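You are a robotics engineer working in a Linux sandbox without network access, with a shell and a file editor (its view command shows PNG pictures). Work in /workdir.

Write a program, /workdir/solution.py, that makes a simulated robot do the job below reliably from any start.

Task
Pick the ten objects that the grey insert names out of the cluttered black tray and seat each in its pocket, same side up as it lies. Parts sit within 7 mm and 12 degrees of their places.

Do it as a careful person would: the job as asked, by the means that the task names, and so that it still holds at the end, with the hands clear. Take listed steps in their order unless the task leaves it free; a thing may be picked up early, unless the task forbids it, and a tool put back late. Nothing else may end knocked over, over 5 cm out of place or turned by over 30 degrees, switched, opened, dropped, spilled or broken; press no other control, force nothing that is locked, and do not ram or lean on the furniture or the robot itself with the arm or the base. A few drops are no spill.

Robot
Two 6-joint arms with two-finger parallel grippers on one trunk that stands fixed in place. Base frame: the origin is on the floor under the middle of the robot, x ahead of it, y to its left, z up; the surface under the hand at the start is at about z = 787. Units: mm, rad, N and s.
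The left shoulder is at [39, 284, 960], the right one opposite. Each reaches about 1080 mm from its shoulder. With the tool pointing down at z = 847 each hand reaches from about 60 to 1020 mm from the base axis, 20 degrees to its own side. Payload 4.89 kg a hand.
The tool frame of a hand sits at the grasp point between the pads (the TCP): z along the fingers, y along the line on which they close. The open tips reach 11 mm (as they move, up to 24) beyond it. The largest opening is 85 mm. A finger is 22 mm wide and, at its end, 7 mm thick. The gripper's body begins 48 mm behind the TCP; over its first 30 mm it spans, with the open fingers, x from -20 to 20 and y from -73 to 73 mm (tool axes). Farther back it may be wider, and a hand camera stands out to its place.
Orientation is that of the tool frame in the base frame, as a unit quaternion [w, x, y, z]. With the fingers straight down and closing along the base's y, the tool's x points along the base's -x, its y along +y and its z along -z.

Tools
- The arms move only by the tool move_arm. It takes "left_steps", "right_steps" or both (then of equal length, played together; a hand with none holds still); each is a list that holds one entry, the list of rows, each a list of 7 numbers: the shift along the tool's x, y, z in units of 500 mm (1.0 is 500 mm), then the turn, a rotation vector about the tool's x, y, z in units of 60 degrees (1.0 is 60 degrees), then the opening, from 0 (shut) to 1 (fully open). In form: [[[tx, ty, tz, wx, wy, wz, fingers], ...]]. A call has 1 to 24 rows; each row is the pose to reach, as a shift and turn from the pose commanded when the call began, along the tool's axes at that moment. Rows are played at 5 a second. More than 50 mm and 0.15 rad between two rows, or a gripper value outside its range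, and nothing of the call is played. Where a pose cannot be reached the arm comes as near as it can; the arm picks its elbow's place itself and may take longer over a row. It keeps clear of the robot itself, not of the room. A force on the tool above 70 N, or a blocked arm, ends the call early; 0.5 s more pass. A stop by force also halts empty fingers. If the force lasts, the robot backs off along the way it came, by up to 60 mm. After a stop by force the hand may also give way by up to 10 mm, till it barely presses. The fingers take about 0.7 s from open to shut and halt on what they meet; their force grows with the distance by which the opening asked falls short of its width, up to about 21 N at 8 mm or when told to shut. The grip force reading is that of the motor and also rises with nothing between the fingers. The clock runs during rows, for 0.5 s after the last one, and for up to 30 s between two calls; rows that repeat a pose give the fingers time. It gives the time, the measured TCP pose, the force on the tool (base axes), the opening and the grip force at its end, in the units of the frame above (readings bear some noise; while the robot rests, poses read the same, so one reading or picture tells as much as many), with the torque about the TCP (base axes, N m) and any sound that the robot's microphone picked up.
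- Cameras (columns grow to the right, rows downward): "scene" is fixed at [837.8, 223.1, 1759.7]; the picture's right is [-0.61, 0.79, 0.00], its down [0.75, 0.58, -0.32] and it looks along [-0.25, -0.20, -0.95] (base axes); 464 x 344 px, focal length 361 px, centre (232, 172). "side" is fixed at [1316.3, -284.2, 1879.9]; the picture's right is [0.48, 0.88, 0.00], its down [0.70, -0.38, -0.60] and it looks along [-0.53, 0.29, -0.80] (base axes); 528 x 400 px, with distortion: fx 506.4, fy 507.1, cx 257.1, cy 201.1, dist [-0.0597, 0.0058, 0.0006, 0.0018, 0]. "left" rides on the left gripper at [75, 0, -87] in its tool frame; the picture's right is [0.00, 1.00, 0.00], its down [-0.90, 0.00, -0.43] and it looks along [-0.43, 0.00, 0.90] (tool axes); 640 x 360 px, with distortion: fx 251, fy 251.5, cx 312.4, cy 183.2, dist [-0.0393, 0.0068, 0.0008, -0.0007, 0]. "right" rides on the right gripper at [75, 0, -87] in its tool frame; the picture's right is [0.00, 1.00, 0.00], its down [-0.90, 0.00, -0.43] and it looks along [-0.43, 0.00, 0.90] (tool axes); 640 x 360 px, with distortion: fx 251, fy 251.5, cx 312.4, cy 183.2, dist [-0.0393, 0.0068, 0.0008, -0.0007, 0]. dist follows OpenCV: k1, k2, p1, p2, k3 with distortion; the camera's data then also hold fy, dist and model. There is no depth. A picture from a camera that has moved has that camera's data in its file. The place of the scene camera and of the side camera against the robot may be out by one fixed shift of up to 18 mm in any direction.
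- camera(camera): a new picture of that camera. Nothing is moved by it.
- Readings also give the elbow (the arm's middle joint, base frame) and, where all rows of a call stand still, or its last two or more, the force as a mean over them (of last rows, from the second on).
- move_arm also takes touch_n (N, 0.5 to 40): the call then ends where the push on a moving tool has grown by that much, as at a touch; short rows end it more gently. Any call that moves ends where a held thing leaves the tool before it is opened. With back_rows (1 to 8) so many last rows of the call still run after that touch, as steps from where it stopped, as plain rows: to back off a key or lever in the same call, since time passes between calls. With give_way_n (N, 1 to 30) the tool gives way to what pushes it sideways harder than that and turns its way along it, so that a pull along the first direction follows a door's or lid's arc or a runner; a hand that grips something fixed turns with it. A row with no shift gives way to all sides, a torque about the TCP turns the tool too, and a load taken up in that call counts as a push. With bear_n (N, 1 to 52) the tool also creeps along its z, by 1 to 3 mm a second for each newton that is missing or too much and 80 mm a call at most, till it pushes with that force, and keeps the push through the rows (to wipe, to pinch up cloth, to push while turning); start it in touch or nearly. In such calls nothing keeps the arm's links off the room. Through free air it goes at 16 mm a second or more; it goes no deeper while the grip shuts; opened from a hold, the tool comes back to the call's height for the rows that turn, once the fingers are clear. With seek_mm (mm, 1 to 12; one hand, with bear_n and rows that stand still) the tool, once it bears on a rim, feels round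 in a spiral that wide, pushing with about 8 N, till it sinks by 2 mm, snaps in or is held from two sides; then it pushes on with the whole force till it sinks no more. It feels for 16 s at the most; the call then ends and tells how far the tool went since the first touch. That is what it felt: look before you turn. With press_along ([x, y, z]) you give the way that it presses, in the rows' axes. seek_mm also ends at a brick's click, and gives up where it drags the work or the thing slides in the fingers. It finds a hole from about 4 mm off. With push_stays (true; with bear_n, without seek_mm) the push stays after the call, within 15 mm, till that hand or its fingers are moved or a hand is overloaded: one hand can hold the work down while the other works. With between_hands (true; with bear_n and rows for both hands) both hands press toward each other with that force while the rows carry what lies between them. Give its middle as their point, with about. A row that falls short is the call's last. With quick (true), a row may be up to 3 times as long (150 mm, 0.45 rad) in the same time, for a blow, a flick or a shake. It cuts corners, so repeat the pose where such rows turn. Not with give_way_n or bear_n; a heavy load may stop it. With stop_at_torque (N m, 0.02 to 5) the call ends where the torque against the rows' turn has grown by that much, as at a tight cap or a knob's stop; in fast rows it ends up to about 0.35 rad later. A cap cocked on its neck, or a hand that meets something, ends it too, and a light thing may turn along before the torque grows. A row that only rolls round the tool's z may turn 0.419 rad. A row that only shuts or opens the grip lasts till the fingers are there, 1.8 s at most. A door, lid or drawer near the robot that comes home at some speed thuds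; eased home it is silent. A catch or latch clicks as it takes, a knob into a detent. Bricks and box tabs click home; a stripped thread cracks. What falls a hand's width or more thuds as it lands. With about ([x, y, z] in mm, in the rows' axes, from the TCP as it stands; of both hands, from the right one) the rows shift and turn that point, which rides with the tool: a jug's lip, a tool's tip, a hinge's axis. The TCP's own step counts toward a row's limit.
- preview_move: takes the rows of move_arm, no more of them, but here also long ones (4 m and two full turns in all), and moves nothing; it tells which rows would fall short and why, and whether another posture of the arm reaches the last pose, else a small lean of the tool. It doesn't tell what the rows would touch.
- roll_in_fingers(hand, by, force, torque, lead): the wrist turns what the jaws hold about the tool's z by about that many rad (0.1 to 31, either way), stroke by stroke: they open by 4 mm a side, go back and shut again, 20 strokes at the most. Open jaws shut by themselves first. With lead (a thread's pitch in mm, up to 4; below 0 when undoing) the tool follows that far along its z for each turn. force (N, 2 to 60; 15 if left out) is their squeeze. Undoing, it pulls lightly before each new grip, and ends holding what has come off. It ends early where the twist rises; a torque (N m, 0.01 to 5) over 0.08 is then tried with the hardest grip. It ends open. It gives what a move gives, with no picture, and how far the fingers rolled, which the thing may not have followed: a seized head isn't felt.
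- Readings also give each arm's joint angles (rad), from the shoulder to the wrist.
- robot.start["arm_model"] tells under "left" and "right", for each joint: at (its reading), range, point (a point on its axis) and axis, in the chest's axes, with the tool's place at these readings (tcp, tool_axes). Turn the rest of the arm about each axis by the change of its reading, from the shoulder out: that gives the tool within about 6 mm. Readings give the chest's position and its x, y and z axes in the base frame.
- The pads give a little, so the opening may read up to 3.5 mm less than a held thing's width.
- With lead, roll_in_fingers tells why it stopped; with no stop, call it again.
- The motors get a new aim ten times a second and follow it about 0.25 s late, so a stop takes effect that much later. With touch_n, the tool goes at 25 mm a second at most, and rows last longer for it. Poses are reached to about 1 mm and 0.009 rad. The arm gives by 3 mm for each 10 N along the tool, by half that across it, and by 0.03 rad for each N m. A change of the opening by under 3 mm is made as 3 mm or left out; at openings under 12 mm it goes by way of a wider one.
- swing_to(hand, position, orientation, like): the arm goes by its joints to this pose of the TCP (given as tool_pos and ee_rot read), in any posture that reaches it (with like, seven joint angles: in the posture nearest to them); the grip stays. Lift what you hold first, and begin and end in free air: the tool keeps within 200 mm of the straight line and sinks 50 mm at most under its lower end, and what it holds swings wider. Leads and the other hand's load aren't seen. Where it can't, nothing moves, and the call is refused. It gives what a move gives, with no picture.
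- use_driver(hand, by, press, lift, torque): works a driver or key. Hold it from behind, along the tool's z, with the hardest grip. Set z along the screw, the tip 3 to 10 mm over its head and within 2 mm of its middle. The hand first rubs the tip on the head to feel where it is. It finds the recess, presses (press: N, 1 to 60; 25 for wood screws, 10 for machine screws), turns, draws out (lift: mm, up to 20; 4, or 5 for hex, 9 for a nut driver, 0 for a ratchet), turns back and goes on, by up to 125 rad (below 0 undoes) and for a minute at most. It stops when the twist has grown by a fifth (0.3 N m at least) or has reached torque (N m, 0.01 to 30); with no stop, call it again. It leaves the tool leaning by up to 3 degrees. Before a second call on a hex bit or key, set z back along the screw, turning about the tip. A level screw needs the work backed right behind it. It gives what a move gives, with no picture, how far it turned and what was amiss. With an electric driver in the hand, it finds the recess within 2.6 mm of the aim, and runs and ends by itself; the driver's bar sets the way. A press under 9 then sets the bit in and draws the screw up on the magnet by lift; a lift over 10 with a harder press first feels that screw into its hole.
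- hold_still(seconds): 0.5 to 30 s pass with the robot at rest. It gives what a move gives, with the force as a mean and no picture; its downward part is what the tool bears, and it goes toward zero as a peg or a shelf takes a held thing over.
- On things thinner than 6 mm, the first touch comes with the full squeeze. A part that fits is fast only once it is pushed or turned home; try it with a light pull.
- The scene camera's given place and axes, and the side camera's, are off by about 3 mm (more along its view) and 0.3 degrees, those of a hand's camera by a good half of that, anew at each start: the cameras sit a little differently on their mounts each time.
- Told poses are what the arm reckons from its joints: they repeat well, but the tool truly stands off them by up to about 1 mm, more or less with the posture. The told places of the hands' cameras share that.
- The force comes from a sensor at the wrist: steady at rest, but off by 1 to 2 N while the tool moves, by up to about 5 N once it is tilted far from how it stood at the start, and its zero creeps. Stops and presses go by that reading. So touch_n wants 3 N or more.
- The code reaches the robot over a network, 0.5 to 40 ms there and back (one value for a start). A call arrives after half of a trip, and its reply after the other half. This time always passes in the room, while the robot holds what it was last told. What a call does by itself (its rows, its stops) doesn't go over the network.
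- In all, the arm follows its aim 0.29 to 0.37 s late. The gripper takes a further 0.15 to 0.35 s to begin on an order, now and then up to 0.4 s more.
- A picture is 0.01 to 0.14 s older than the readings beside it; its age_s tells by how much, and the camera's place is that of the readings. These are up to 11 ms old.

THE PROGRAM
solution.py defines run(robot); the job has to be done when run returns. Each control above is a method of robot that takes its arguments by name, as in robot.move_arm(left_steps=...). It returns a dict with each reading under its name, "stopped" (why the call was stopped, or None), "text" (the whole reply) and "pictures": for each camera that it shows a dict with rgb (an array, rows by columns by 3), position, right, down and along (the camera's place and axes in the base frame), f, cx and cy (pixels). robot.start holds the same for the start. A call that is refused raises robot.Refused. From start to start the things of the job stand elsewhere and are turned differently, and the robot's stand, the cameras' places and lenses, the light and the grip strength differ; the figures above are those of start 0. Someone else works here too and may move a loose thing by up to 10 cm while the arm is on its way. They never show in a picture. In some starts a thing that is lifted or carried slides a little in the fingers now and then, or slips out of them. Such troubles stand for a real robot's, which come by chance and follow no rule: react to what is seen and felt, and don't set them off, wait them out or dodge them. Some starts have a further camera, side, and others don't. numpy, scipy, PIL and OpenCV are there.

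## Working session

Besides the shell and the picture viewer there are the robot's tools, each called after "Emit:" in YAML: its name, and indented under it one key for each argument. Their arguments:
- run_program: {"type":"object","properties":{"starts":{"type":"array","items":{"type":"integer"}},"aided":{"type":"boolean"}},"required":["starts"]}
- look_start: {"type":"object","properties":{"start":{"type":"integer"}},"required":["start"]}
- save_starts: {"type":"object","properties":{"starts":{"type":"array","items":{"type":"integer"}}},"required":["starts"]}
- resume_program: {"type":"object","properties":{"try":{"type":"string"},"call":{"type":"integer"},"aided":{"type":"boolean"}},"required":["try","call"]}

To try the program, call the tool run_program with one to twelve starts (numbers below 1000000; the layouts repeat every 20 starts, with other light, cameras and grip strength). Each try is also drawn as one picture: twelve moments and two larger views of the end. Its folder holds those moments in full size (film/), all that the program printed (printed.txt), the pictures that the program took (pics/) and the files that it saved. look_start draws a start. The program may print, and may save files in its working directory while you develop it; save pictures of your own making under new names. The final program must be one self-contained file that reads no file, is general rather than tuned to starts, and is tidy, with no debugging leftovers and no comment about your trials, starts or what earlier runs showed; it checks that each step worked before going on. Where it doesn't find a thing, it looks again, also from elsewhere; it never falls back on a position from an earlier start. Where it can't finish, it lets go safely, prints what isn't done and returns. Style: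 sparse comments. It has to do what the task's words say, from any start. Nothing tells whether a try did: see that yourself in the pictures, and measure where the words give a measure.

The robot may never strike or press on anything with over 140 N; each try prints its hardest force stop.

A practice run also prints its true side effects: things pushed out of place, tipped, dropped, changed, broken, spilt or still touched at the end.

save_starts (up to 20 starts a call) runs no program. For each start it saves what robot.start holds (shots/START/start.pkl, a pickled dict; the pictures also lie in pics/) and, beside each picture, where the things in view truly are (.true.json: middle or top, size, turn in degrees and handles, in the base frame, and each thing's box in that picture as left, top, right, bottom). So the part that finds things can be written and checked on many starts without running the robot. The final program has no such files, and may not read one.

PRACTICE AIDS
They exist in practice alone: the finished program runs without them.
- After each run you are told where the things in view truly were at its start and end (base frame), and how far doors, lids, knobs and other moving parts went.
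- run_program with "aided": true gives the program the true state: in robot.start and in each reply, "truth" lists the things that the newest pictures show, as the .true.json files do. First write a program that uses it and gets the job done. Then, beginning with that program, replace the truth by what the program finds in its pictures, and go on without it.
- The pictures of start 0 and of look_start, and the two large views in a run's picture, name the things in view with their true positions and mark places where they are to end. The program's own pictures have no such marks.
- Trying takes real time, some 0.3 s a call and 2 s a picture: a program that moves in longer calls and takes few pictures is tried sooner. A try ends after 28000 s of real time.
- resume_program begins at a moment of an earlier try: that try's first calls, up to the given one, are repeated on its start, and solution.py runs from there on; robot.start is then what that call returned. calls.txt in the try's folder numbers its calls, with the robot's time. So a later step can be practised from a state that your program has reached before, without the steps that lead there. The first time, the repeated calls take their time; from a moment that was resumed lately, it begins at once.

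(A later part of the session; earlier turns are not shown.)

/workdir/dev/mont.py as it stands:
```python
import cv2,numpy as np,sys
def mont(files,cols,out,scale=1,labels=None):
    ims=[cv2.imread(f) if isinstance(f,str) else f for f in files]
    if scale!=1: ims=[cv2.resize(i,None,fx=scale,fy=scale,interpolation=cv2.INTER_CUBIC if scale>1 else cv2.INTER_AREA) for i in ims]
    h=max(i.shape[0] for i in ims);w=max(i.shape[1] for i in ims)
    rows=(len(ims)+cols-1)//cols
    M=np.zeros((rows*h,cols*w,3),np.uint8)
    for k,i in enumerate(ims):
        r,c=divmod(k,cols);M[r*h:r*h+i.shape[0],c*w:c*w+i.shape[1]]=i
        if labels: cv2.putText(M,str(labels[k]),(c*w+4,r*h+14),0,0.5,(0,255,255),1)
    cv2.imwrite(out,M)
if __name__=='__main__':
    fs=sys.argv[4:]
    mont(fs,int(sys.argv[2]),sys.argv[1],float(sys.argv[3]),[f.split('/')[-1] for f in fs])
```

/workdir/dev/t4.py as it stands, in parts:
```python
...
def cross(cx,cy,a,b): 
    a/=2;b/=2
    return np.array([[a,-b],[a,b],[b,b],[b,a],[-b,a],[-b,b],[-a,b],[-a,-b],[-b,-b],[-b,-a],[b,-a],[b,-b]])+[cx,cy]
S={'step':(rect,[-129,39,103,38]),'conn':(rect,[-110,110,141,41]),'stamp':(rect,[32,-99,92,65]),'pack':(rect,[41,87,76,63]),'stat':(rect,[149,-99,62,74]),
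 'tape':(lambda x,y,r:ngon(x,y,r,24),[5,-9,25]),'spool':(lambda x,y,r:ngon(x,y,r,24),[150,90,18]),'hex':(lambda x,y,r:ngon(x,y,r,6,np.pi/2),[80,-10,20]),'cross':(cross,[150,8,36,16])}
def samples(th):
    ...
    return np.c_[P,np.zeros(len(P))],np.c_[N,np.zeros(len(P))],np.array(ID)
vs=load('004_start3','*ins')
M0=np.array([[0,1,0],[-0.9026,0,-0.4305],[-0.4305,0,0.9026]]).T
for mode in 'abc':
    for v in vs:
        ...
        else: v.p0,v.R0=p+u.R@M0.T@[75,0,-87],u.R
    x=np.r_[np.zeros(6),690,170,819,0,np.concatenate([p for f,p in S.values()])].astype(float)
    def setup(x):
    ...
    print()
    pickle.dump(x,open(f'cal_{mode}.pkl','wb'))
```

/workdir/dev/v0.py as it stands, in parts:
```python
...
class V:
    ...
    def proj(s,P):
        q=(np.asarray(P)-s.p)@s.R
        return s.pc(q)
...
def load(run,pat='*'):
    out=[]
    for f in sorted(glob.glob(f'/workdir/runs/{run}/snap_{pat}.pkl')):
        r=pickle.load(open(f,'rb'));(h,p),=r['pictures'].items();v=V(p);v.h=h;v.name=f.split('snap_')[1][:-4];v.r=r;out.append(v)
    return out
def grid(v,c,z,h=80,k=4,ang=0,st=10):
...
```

```bash
cd /workdir; grep -E "WALL|GRIP|SHORT|stopped" runs/007_start1/printed.txt | cut -c1-200; ls runs/007_start1/film; cd dev; python3 -c "
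from v0 import *
vs=load('007_start1')
mont([v.rgb[:220,190:440,::-1] for v in vs if 'stat' in v.name or 'conn' in v.name]+[v.rgb[100:320,190:440,::-1] for v in vs if 'held' in v.name],6,'/workdir/view/a.png',1.27)"
```

```text
left move 8 [-1.1  0.2  6.7] [-0.11 -0.06 -0.01] stopped in row 6 (left hand): the force on the tool changed by as much 51.5 [0.5, -1.0, 1.1] 41.6 1.79
right move 7 [-0.3  0.6  3.1] [0.23 0.46 0.46] stopped in row 7 (right hand): the force on the tool changed by as muc 44.0 [-0.3, 0.2, 0.7] 51.2 3.21
GRIP 17.9 41.9
right move 8 [ 0.3  0.5 10.9] [ 0.23 -0.11  0.23] stopped in row 4 (right hand): the force on the tool changed by as muc 17.9 [0.5, -0.6, 0.9] 62.1 2.28
right move 15 [ 0.3  0.5 27.1] [ 0.23  0.   -0.23] stopped in row 12 (right hand): the force on the tool changed by as mu 0.0 [1.0, 1.9, 0.3] 71.2 4.31
WALL -292 [ 830.3 -291.5  822.8] [1.0, 1.9, 0.3]
right move 16 [ 0.4  0.3 45.8] [-0.11  0.34 -0.23] stopped in row 9 (right hand): the force on the tool changed by as muc 0.0 [-0.6, 1.1, -0.1] 75.5 3.48
WALL -302 [ 830.4 -301.7  841.5] [-0.6, 1.1, -0.1]
right move 16 [-1.   1.2 60.7] [ 0.    0.11 -0.11] stopped in row 5 (right hand): the force on the tool changed by as muc 0.0 [-0.3, 1.0, 0.4] 79.0 2.66
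WALL -312 [ 829.  -310.8  856.4] [-0.3, 1.0, 0.4]
right move 16 [-0.2  0.7 65.9] [0.   0.23 0.34] stopped in row 4 (right hand): the force on the tool changed by as muc 0.0 [-0.1, 0.4, 2.1] 82.3 2.12
WALL -322 [ 829.8 -321.3  861.6] [-0.1, 0.4, 2.1]
00_0s.png
01_13s.png
02_26s.png
03_38s.png
04_49s.png
05_61s.png
06_76s.png
07_86s.png
08_98s.png
09_113s.png
10_129s.png
11_141s.png
```

View /workdir/runs/007_start1/film.png

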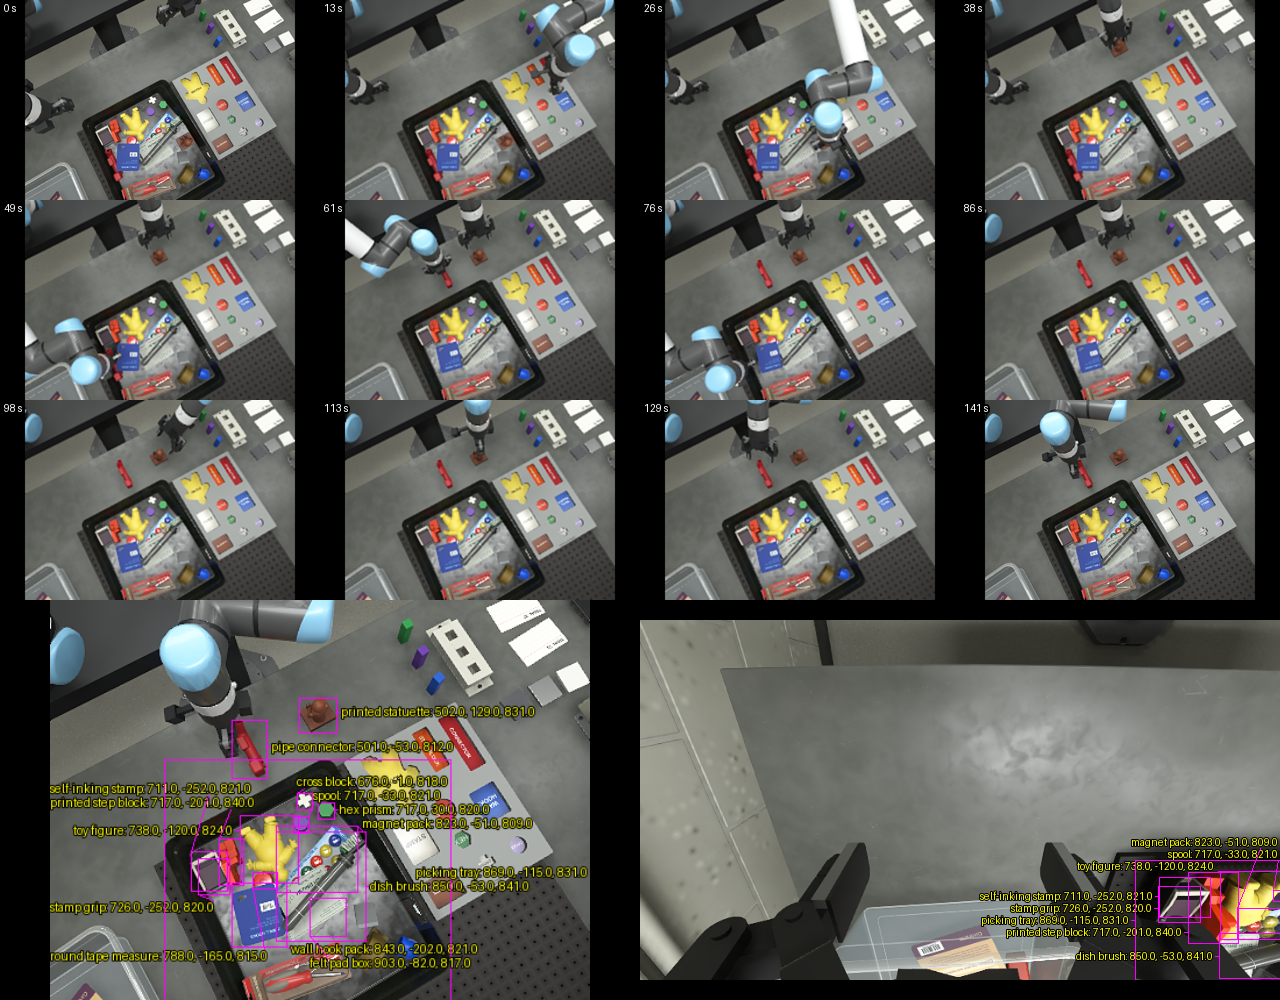

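View /workdir/view/a.png

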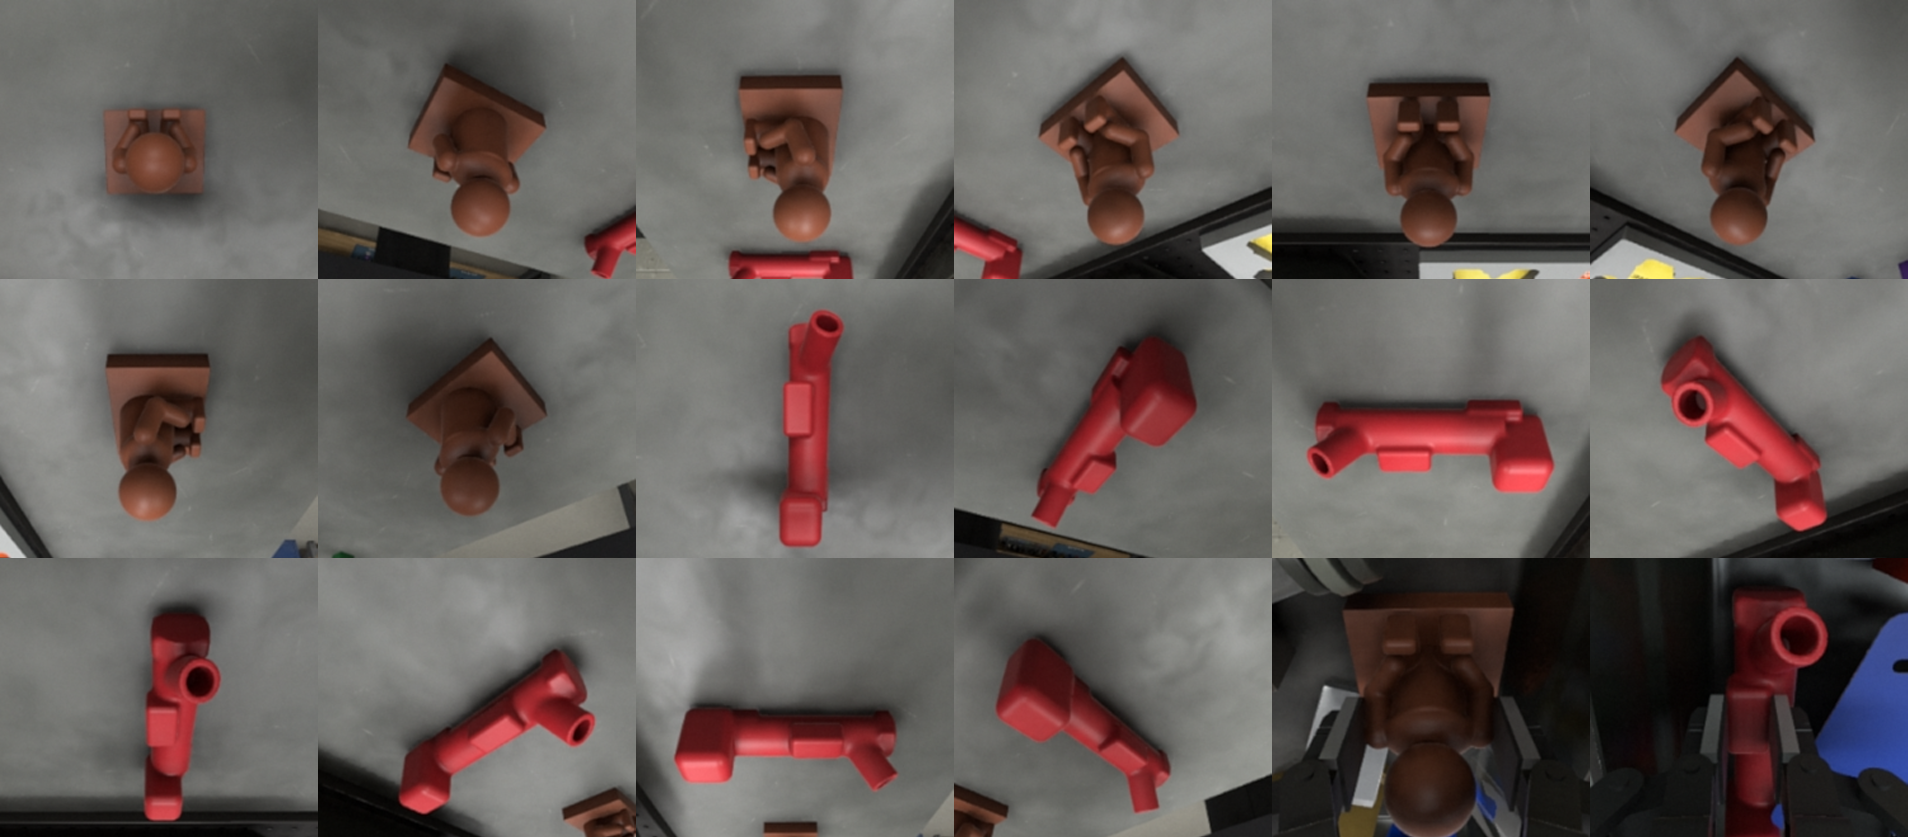

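```bash
cd /workdir/dev; python3 -c "
from v0 import *
fs=sorted(glob.glob('../runs/007_start1/film/*.png'))
ims=[cv2.imread(f) for f in fs];print(ims[0].shape)
h,w=ims[0].shape[:2]
A=[cv2.resize(i[int(h*.7):,:int(w*.3)],(320,240)) for i in ims]
rs=sorted(glob.glob('../runs/007_start1/pics/*right.png'));print(rs)
A+=[cv2.imread(f)[120:,:320] for f in rs]
mont(A,5,'/workdir/view/a.png',1,[f.split('/')[-1] for f in fs+rs])"
```

```text
(400, 640, 3)
['../runs/007_start1/pics/000_right.png', '../runs/007_start1/pics/002_right.png', '../runs/007_start1/pics/038_right.png']
```

View /workdir/view/a.png

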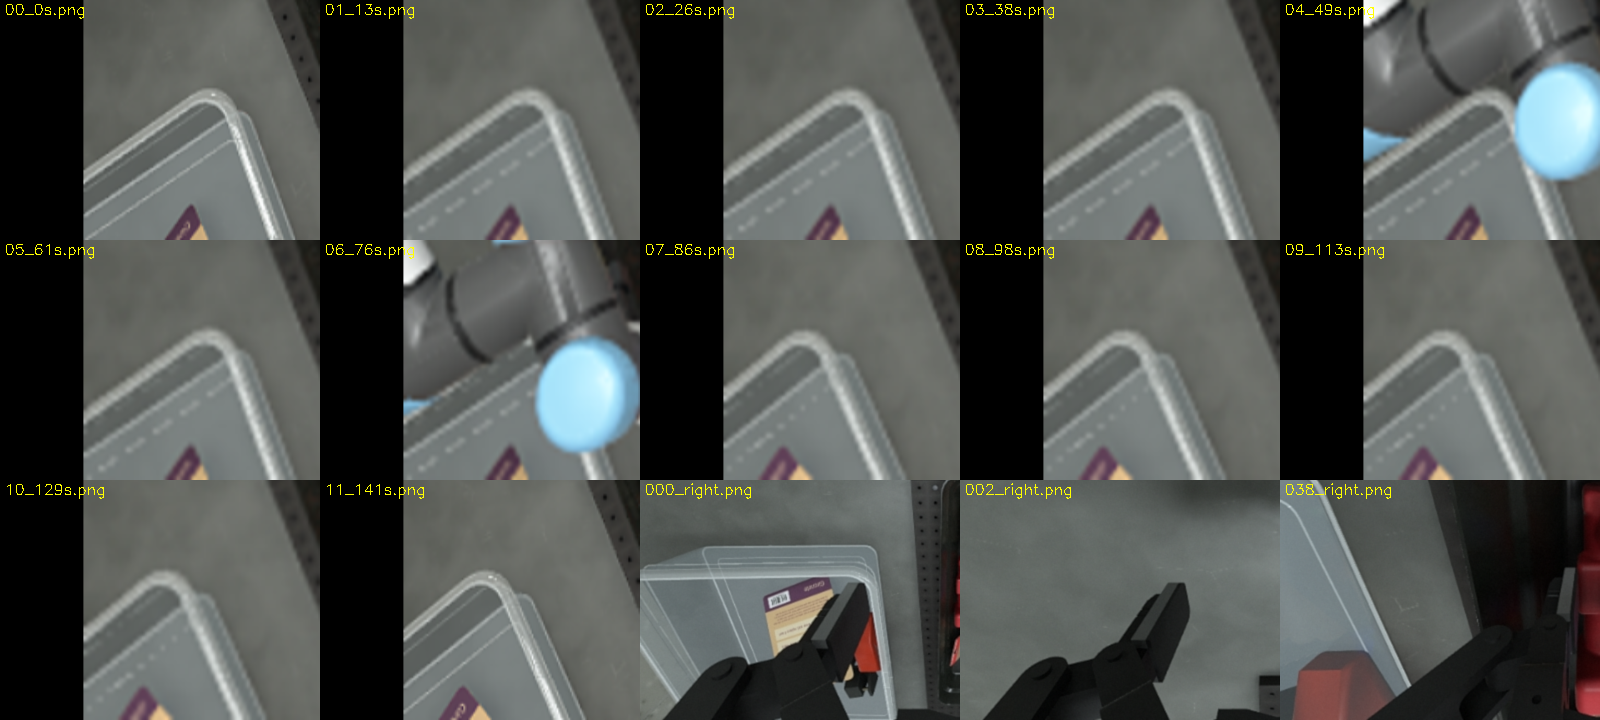

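```bash
mkdir -p /workdir/src; cd /workdir/src; cat > a_geom.py <<'E'
"""Kitting: take the ten named parts out of the tray and seat each in its pocket of the insert.

Lengths are in mm. A pose is a 4 x 4 matrix in the base frame unless it is said otherwise.
"""
from collections import namedtuple
from functools import cached_property, lru_cache

import cv2
import numpy as np
from scipy import ndimage
from scipy.spatial import ConvexHull
from scipy.spatial.transform import Rotation

X, Y, Z = np.eye(3)
DOWN = np.diag([-1.0, 1.0, -1.0])


# ---------------------------------------------------------------- geometry

def unit(v):
    v = np.asarray(v, float)
    return v / (np.linalg.norm(v, axis=-1, keepdims=True) + 1e-12)


def spin(vector):
    return Rotation.from_rotvec(vector).as_matrix()


def turn(axis, degrees):
    return spin(unit(axis) * np.radians(degrees))


def rotvec(rotation):
    return Rotation.from_matrix(rotation[:3, :3]).as_rotvec()


def angle(a, b):
    return np.degrees(np.arccos(np.clip(unit(a) @ unit(b), -1, 1)))


def swing(a, b):
    """The least rotation that takes direction a to b."""
    axis = np.cross(a, b)
    if np.linalg.norm(axis) < 1e-6:
        axis = np.cross(a, X if abs(a[0]) < 0.9 else Y)
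    return turn(axis, angle(a, b))


def pose(position=(0, 0, 0), rotation=np.eye(3)):
    matrix = np.eye(4)
    matrix[:3, :3], matrix[:3, 3] = rotation, position
    return matrix


def inverse(frame):
    return pose(-frame[:3, 3] @ frame[:3, :3], frame[:3, :3].T)


def apply(frame, points):
    return np.asarray(points) @ frame[:3, :3].T + frame[:3, 3]


def shifted(frame, by):
    return pose(frame[:3, 3] + by, frame[:3, :3])


def ramp(value, low, high):
    return np.clip((value - low) / (high - low), 0, 1)


def plane_grid(xs, ys, z):
    return np.stack(np.broadcast_arrays(xs[:, None], ys[None, :], float(z)), -1)


def sample(image, pixels, mode=cv2.INTER_LINEAR, outside=0):
    pixels = np.clip(pixels, -50, 5000).astype(np.float32)
    if pixels.ndim == 2:
        return sample(image, pixels[None], mode, outside)[0]
    return cv2.remap(image, pixels, None, mode, borderValue=outside)


def fill_hull(image, pixels, value=1):
    corners = np.round(np.clip(pixels, -2000, 2000) * 16).astype(np.int32)
    cv2.fillConvexPoly(image, cv2.convexHull(corners), value, shift=4)


def rectangle(length, width):
    return np.array([(-1, -1), (1, -1), (1, 1), (-1, 1)]) * (length / 2, width / 2)


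def polygon(radius, sides, phase=0.0):
    at = np.radians(phase + np.arange(sides) * 360 / sides)
    return radius * np.c_[np.cos(at), np.sin(at)]


def rounded(length, width, radius):
    arc = polygon(radius, 24, 7.5) / np.cos(np.radians(7.5))
    return arc + np.sign(arc) * (length / 2 - radius, width / 2 - radius)


def plus(span, arm):
    quarter = np.array([(span, -arm), (span, arm), (arm, arm)]) / 2
    return np.vstack([quarter @ turn(Z, 90 * k)[:2, :2].T for k in range(4)])


def symmetric(half):
    return np.vstack([half, np.array(half)[::-1] * (1, -1)])


# Convex solids, each given by its corner points.

def prism(outline, low, high, axis=2):
    return np.vstack([np.insert(np.array(outline, float), axis, end, axis=1) for end in (low, high)])


def box(x0, x1, y0, y1, z0, z1):
    return prism([(x0, y0), (x1, y0), (x1, y1), (x0, y1)], z0, z1)


def lathe(*profile, sides=24):
    return np.vstack([np.insert(polygon(radius, sides), 2, z, axis=1) for radius, z in profile])


def ball(centre, radii):
    latitudes = np.radians(np.linspace(-80, 80, 9))
    return lathe(*zip(np.cos(latitudes), np.sin(latitudes)), sides=16) * radii + centre


def rod(start, end, radius, end_radius):
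    along = np.subtract(end, start)
    points = lathe((radius, 0), (end_radius, np.linalg.norm(along)), sides=16)
    return points @ swing(Z, unit(along)).T + start


def pebble(centre, size, radius, roll=0.0):
    """A box with rounded edges, rolled about x."""
    signs = box(-1, 1, -1, 1, -1, 1)[:, None]
    bulge = unit(box(0, 1, 0, 1, 0, 1)[1:])
    points = signs * (np.divide(size, 2) - radius + radius * bulge)
    return points.reshape(-1, 3) @ turn(X, roll).T + centre


def both_sides(*solids):
    return [solid * (1, side, 1) for solid in solids for side in (1, -1)]


# Points along edges: direction, the normals of the two faces, the length stood for, the colour.
Edges = namedtuple("Edges", "point along face_a face_b length colour")


def edge_samples(segments, spacing):
    rows = []
    for start, end, face_a, face_b, colour in segments:
        length = np.linalg.norm(end - start)
        count = max(1, round(length / spacing))
        for share in (np.arange(count) + 0.5) / count:
            point = start + share * (end - start)
            rows.append((point, unit(end - start), face_a, face_b, length / count, colour))
    return Edges(*map(np.array, zip(*rows)))


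def subset(table, keep):
    return type(table)(*(column[keep] for column in table))


class Outline:
    """Flat, level loops whose material lies to the left of their direction."""

    def __init__(self, loops, colour, spacing):
        loops = [np.insert(np.array(loop, float), 2, 0, axis=1) for loop in loops]
        self.edges = edge_samples([(a, b, Z, unit(np.cross(b - a, Z)), colour) for loop in loops
                                   for a, b in zip(loop, np.roll(loop, -1, 0))], spacing)

    def contour(self, view, frame):
        return self.edges, self.edges.face_b, np.ones(len(self.edges.point), bool)


class Shape:
    """A union of coloured convex solids."""
    CELL, MARGIN = 2.0, 24.0

    def __init__(self, **solids):
        self.solids = [(colour, points) for colour, group in solids.items() for points in group]
        self.colours = list(solids)
        self.corners = np.vstack([points for _, points in self.solids])
        self.low, self.high = self.corners.min(0), self.corners.max(0)
        self.middle = (self.low + self.high) / 2
        self.radius = np.linalg.norm(self.corners - self.middle, axis=1).max()

    @cached_property
    def planes(self):
        return [np.unique(ConvexHull(points).equations.round(4), axis=0) for _, points in self.solids]

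    def depths(self, points):
        points = points.astype(np.float32)
        return np.array([(points @ planes[:, :3].T.astype(np.float32) + planes[:, 3].astype(np.float32)).max(1)
                         for planes in self.planes])

    @cached_property
    def edges(self):
        tables = []
        for index, (colour, points) in enumerate(self.solids):
            hull = ConvexHull(points)
            normals = hull.equations[:, :3]
            segments = [(*points[np.delete(hull.simplices[a], k)], normals[a], normals[b], colour)
                        for (a, k), b in np.ndenumerate(hull.neighbors)
                        if a < b and normals[a] @ normals[b] < 0.99999]
            table = edge_samples(segments, 2.5)
            buried = (np.delete(self.depths(table.point), index, 0) < 0.3).any(0)
            tables.append(subset(table, ~buried))
        return Edges(*map(np.concatenate, zip(*tables)))

    @cached_property
    def field(self):
        xs, ys, zs = (np.arange(low - self.MARGIN, high + self.MARGIN, self.CELL)
                      for low, high in zip(self.low, self.high))
        layers = [self.depths(plane_grid(xs, ys, z).reshape(-1, 3)).min(0) for z in zs]
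        return np.stack(layers, -1).reshape(len(xs), len(ys), len(zs))

    def distance(self, points):
        cells = (points - self.low + self.MARGIN) / self.CELL
        return ndimage.map_coordinates(self.field, cells.T, order=1, cval=self.MARGIN)

    @cached_property
    def inner(self):
        return np.argwhere(self.field < 0) * self.CELL + self.low - self.MARGIN

    @cached_property
    def skin(self):
        """Points on the surface, a few mm apart."""
        near = np.argwhere((self.field > -1.7) & (self.field < 0.5)) * self.CELL + self.low - self.MARGIN
        points = np.vstack([self.edges.point, near])
        return points[np.unique(points // 5, axis=0, return_index=True)[1]]

    def hides(self, points, eye):
        """Whether the shape stands between each of its points and the eye."""
        rays = unit(eye - points)
        hidden = np.zeros(len(points), bool)
        for planes in self.planes:
            slope = rays @ planes[:, :3].T + 1e-9
            reach = -(points @ planes[:, :3].T + planes[:, 3] + 0.2) / slope
            enter = np.where(slope < 0, reach, 0).max(1)
            leave = np.where(slope > 0, reach, np.inf).min(1)
            hidden |= leave > np.maximum(enter, 0)
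        return hidden

    def draw(self, project, size, colour=None):
        mask = np.zeros(size, np.uint8)
        for own, points in self.solids:
            if own == colour or (colour is None and own != "clear"):
                fill_hull(mask, project(points))
        return mask

    def contour(self, view, frame):
        """The edges that show in the view, the way out from each, and which of them are outline."""
        edges, eye = self.edges, apply(inverse(frame), view.eye)
        seen_a, seen_b = (((eye - edges.point) * face).sum(1) > 0 for face in (edges.face_a, edges.face_b))
        sharp = (edges.face_a * edges.face_b).sum(1) < 0.6
        chosen = np.flatnonzero(((seen_a != seen_b) | (seen_a & sharp)) & (edges.colour != "clear"))
        edges, rim, sharp = subset(edges, chosen), (seen_a != seen_b)[chosen], sharp[chosen]
        a_is_lower = (edges.face_a - edges.face_b) @ frame[2, :3] < 0
        side = np.where(a_is_lower[:, None], edges.face_a - edges.face_b, edges.face_b - edges.face_a)
        side[rim] = (edges.face_a + edges.face_b)[rim]
        out = unit(np.cross(edges.along, eye - edges.point))
        out *= np.sign((out * side).sum(1))[:, None]

        def project(points):
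            return view.project(apply(frame, points))

        pixels = project(edges.point)
        beside = pixels + 1.8 * unit(project(edges.point + out) - pixels)
        for colour in self.colours:
            covered = sample(self.draw(project, view.size, colour), beside, cv2.INTER_NEAREST) > 0
            rim &= ~(covered & (edges.colour == colour))
        keep = rim | sharp
        keep[keep] = ~self.hides(edges.point[keep], eye)
        return subset(edges, keep), out[keep], rim[keep]
E
cd ../dev; sed -e "s/load('004_start3','\*ins')/load('007_start1','*ins')/; s/690,170,819/840,270,819/; s/for mode in 'abc'/for mode in 'ac'/; s/cal_{mode}/cal1_{mode}/" t4.py > t4b.py
sed -i "s/\[-129,39,103,38\]/[-130,40,104,39]/; s/\[-110,110,141,41\]/[-112,112,142,42]/; s/\[32,-99,92,65\]/[32,-98,93,66]/; s/\[41,87,76,63\]/[40,90,77,65]/; s/\[149,-99,62,74\]/[150,-98,63,75]/; s/\[150,90,18\]/[150,92,18]/; s/\[80,-10,20\]/[80,-8,20]/; s/\[150,8,36,16\]/[150,10,36,16]/" t4b.py; python3 t4b.py
cat >> v0.py <<'E'
M0=np.array([[0,1,0],[-0.9026,0,-0.4305],[-0.4305,0,0.9026]]).T
def cal(vs,f):
    x=pickle.load(open('/workdir/dev/'+f,'rb'))
    for v in vs:
        Rt=v.R@M0.T; v.tp=np.array(v.r['last'][v.h+'_tool_pos']);v.tR=Rt
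        v.p=v.tp+Rt@(x[:3]+[75,0,-87]);v.R=v.R@Rot.from_rotvec(x[3:6]/1000).as_matrix()
    return vs
def side(v,c,y,h=70,k=4.5,st=10,ax=0):
    Zz,Xx=np.meshgrid(np.arange(95,-5,-1/k),np.arange(-h,h,1/k),indexing='ij')
    P=(np.stack([Xx,Xx*0+y,Zz],-1) if ax==0 else np.stack([Xx*0+y,Xx,Zz],-1))+c
    uv=v.proj(P).astype(np.float32)
    im=cv2.remap(v.rgb,uv[...,0],uv[...,1],cv2.INTER_CUBIC)[:,:,::-1]
    im=(255*(im/255.)**.7).astype(np.uint8).copy()
    for x in range(-h+st,h,st):
        cv2.putText(im,str(x),(int((x+h)*k)-8,10),0,0.35,(0,255,255))
        for z in range(0,95,10): cv2.putText(im,str(z),(0,int((95-z)*k)+4),0,0.35,(0,255,255));cv2.circle(im,(int((x+h)*k),int((95-z)*k)),1,(255,255,255) if x and z else (0,255,0),-1)
    return im
E
python3 - <<'E'
from v0 import *
st=cal(load('005_start3','*step'),'cal_c.pkl');sp=cal(load('005_start3','*stamp'),'cal_c.pkl');co=cal(load('007_start1','*conn'),'cal1_c.pkl');sa=cal(load('007_start1','*stat'),'cal1_c.pkl')
mont([side(st[2],[370,-220,787],16.5),side(st[2],[370,-220,787],-3),side(sp[2],[381,-60,787],28),grid(sp[0],(381,-60),821,50,4.5),grid(st[0],(370,-220),810,50,4.5),grid(sa[0],(502,129),830,50,4.5)],3,'../view/a.png')
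E
```

```text
[ 74.3  -0.3 -87.7] [ 0.7 -0.3  0.7] [-0.04 -0.12 -0.09] [ 756.9  270.3 1005.6]
[ 74.3  -0.3 -87.5] [ 0.4 -0.3  0.8] [-0.01 -0.15 -0.07] [846.1 269.6 955.8]
[ 75.   -0.7 -87.7] [ 0.6 -0.2  0.7] [ 0.17 -0.09  0.  ] [769.7 297.3 947.2]
[ 74.7   0.4 -87.7] [ 0.4 -0.2  0.7] [-0.19 -0.07 -0.03] [770.8 243.1 947.2]
[ 75.5   0.4 -87.5] [0.6 0.  0.5] [-0.07  0.06 -0.14] [756.8 250.8 947.2]
a [-9.2000e-01 -3.0000e-01  6.1000e-01 -1.3600e+00 -1.5000e-01  1.9800e+00
  8.4192e+02  2.6985e+02  8.2037e+02  6.9000e-01] med [0.09 0.14 0.12 0.11 0.12]
   step [-130.16   40.01  104.19   39.49]   conn [-112.18  111.8   142.04   42.46]   stamp [ 31.23 -97.62  93.62  66.66]   pack [39.47 89.9  77.47 65.47]   stat [149.25 -97.93  63.5   75.33]   tape [ 4.41 -7.89 26.07]   spool [149.61  91.98  18.39]   hex [79.36 -8.02 20.13]   cross [150.54   9.78  35.81  13.92]
c [-8.5000e-01 -1.4000e-01  5.0000e-01 -1.6900e+00 -6.7000e-01  1.7600e+00
  8.4103e+02  2.6993e+02  8.1971e+02  5.5000e-01] med [0.1  0.13 0.11 0.13 0.09]
   step [-130.19   40.07  104.17   39.49]   conn [-112.14  111.9   142.26   42.51]   stamp [ 31.34 -97.54  93.64  66.62]   pack [39.54 89.93 77.43 65.41]   stat [149.32 -97.82  63.42  75.42]   tape [ 4.5  -7.81 26.06]   spool [149.61  92.02  18.38]   hex [79.39 -7.89 20.12]   cross [150.57   9.89  35.76  13.92]
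```

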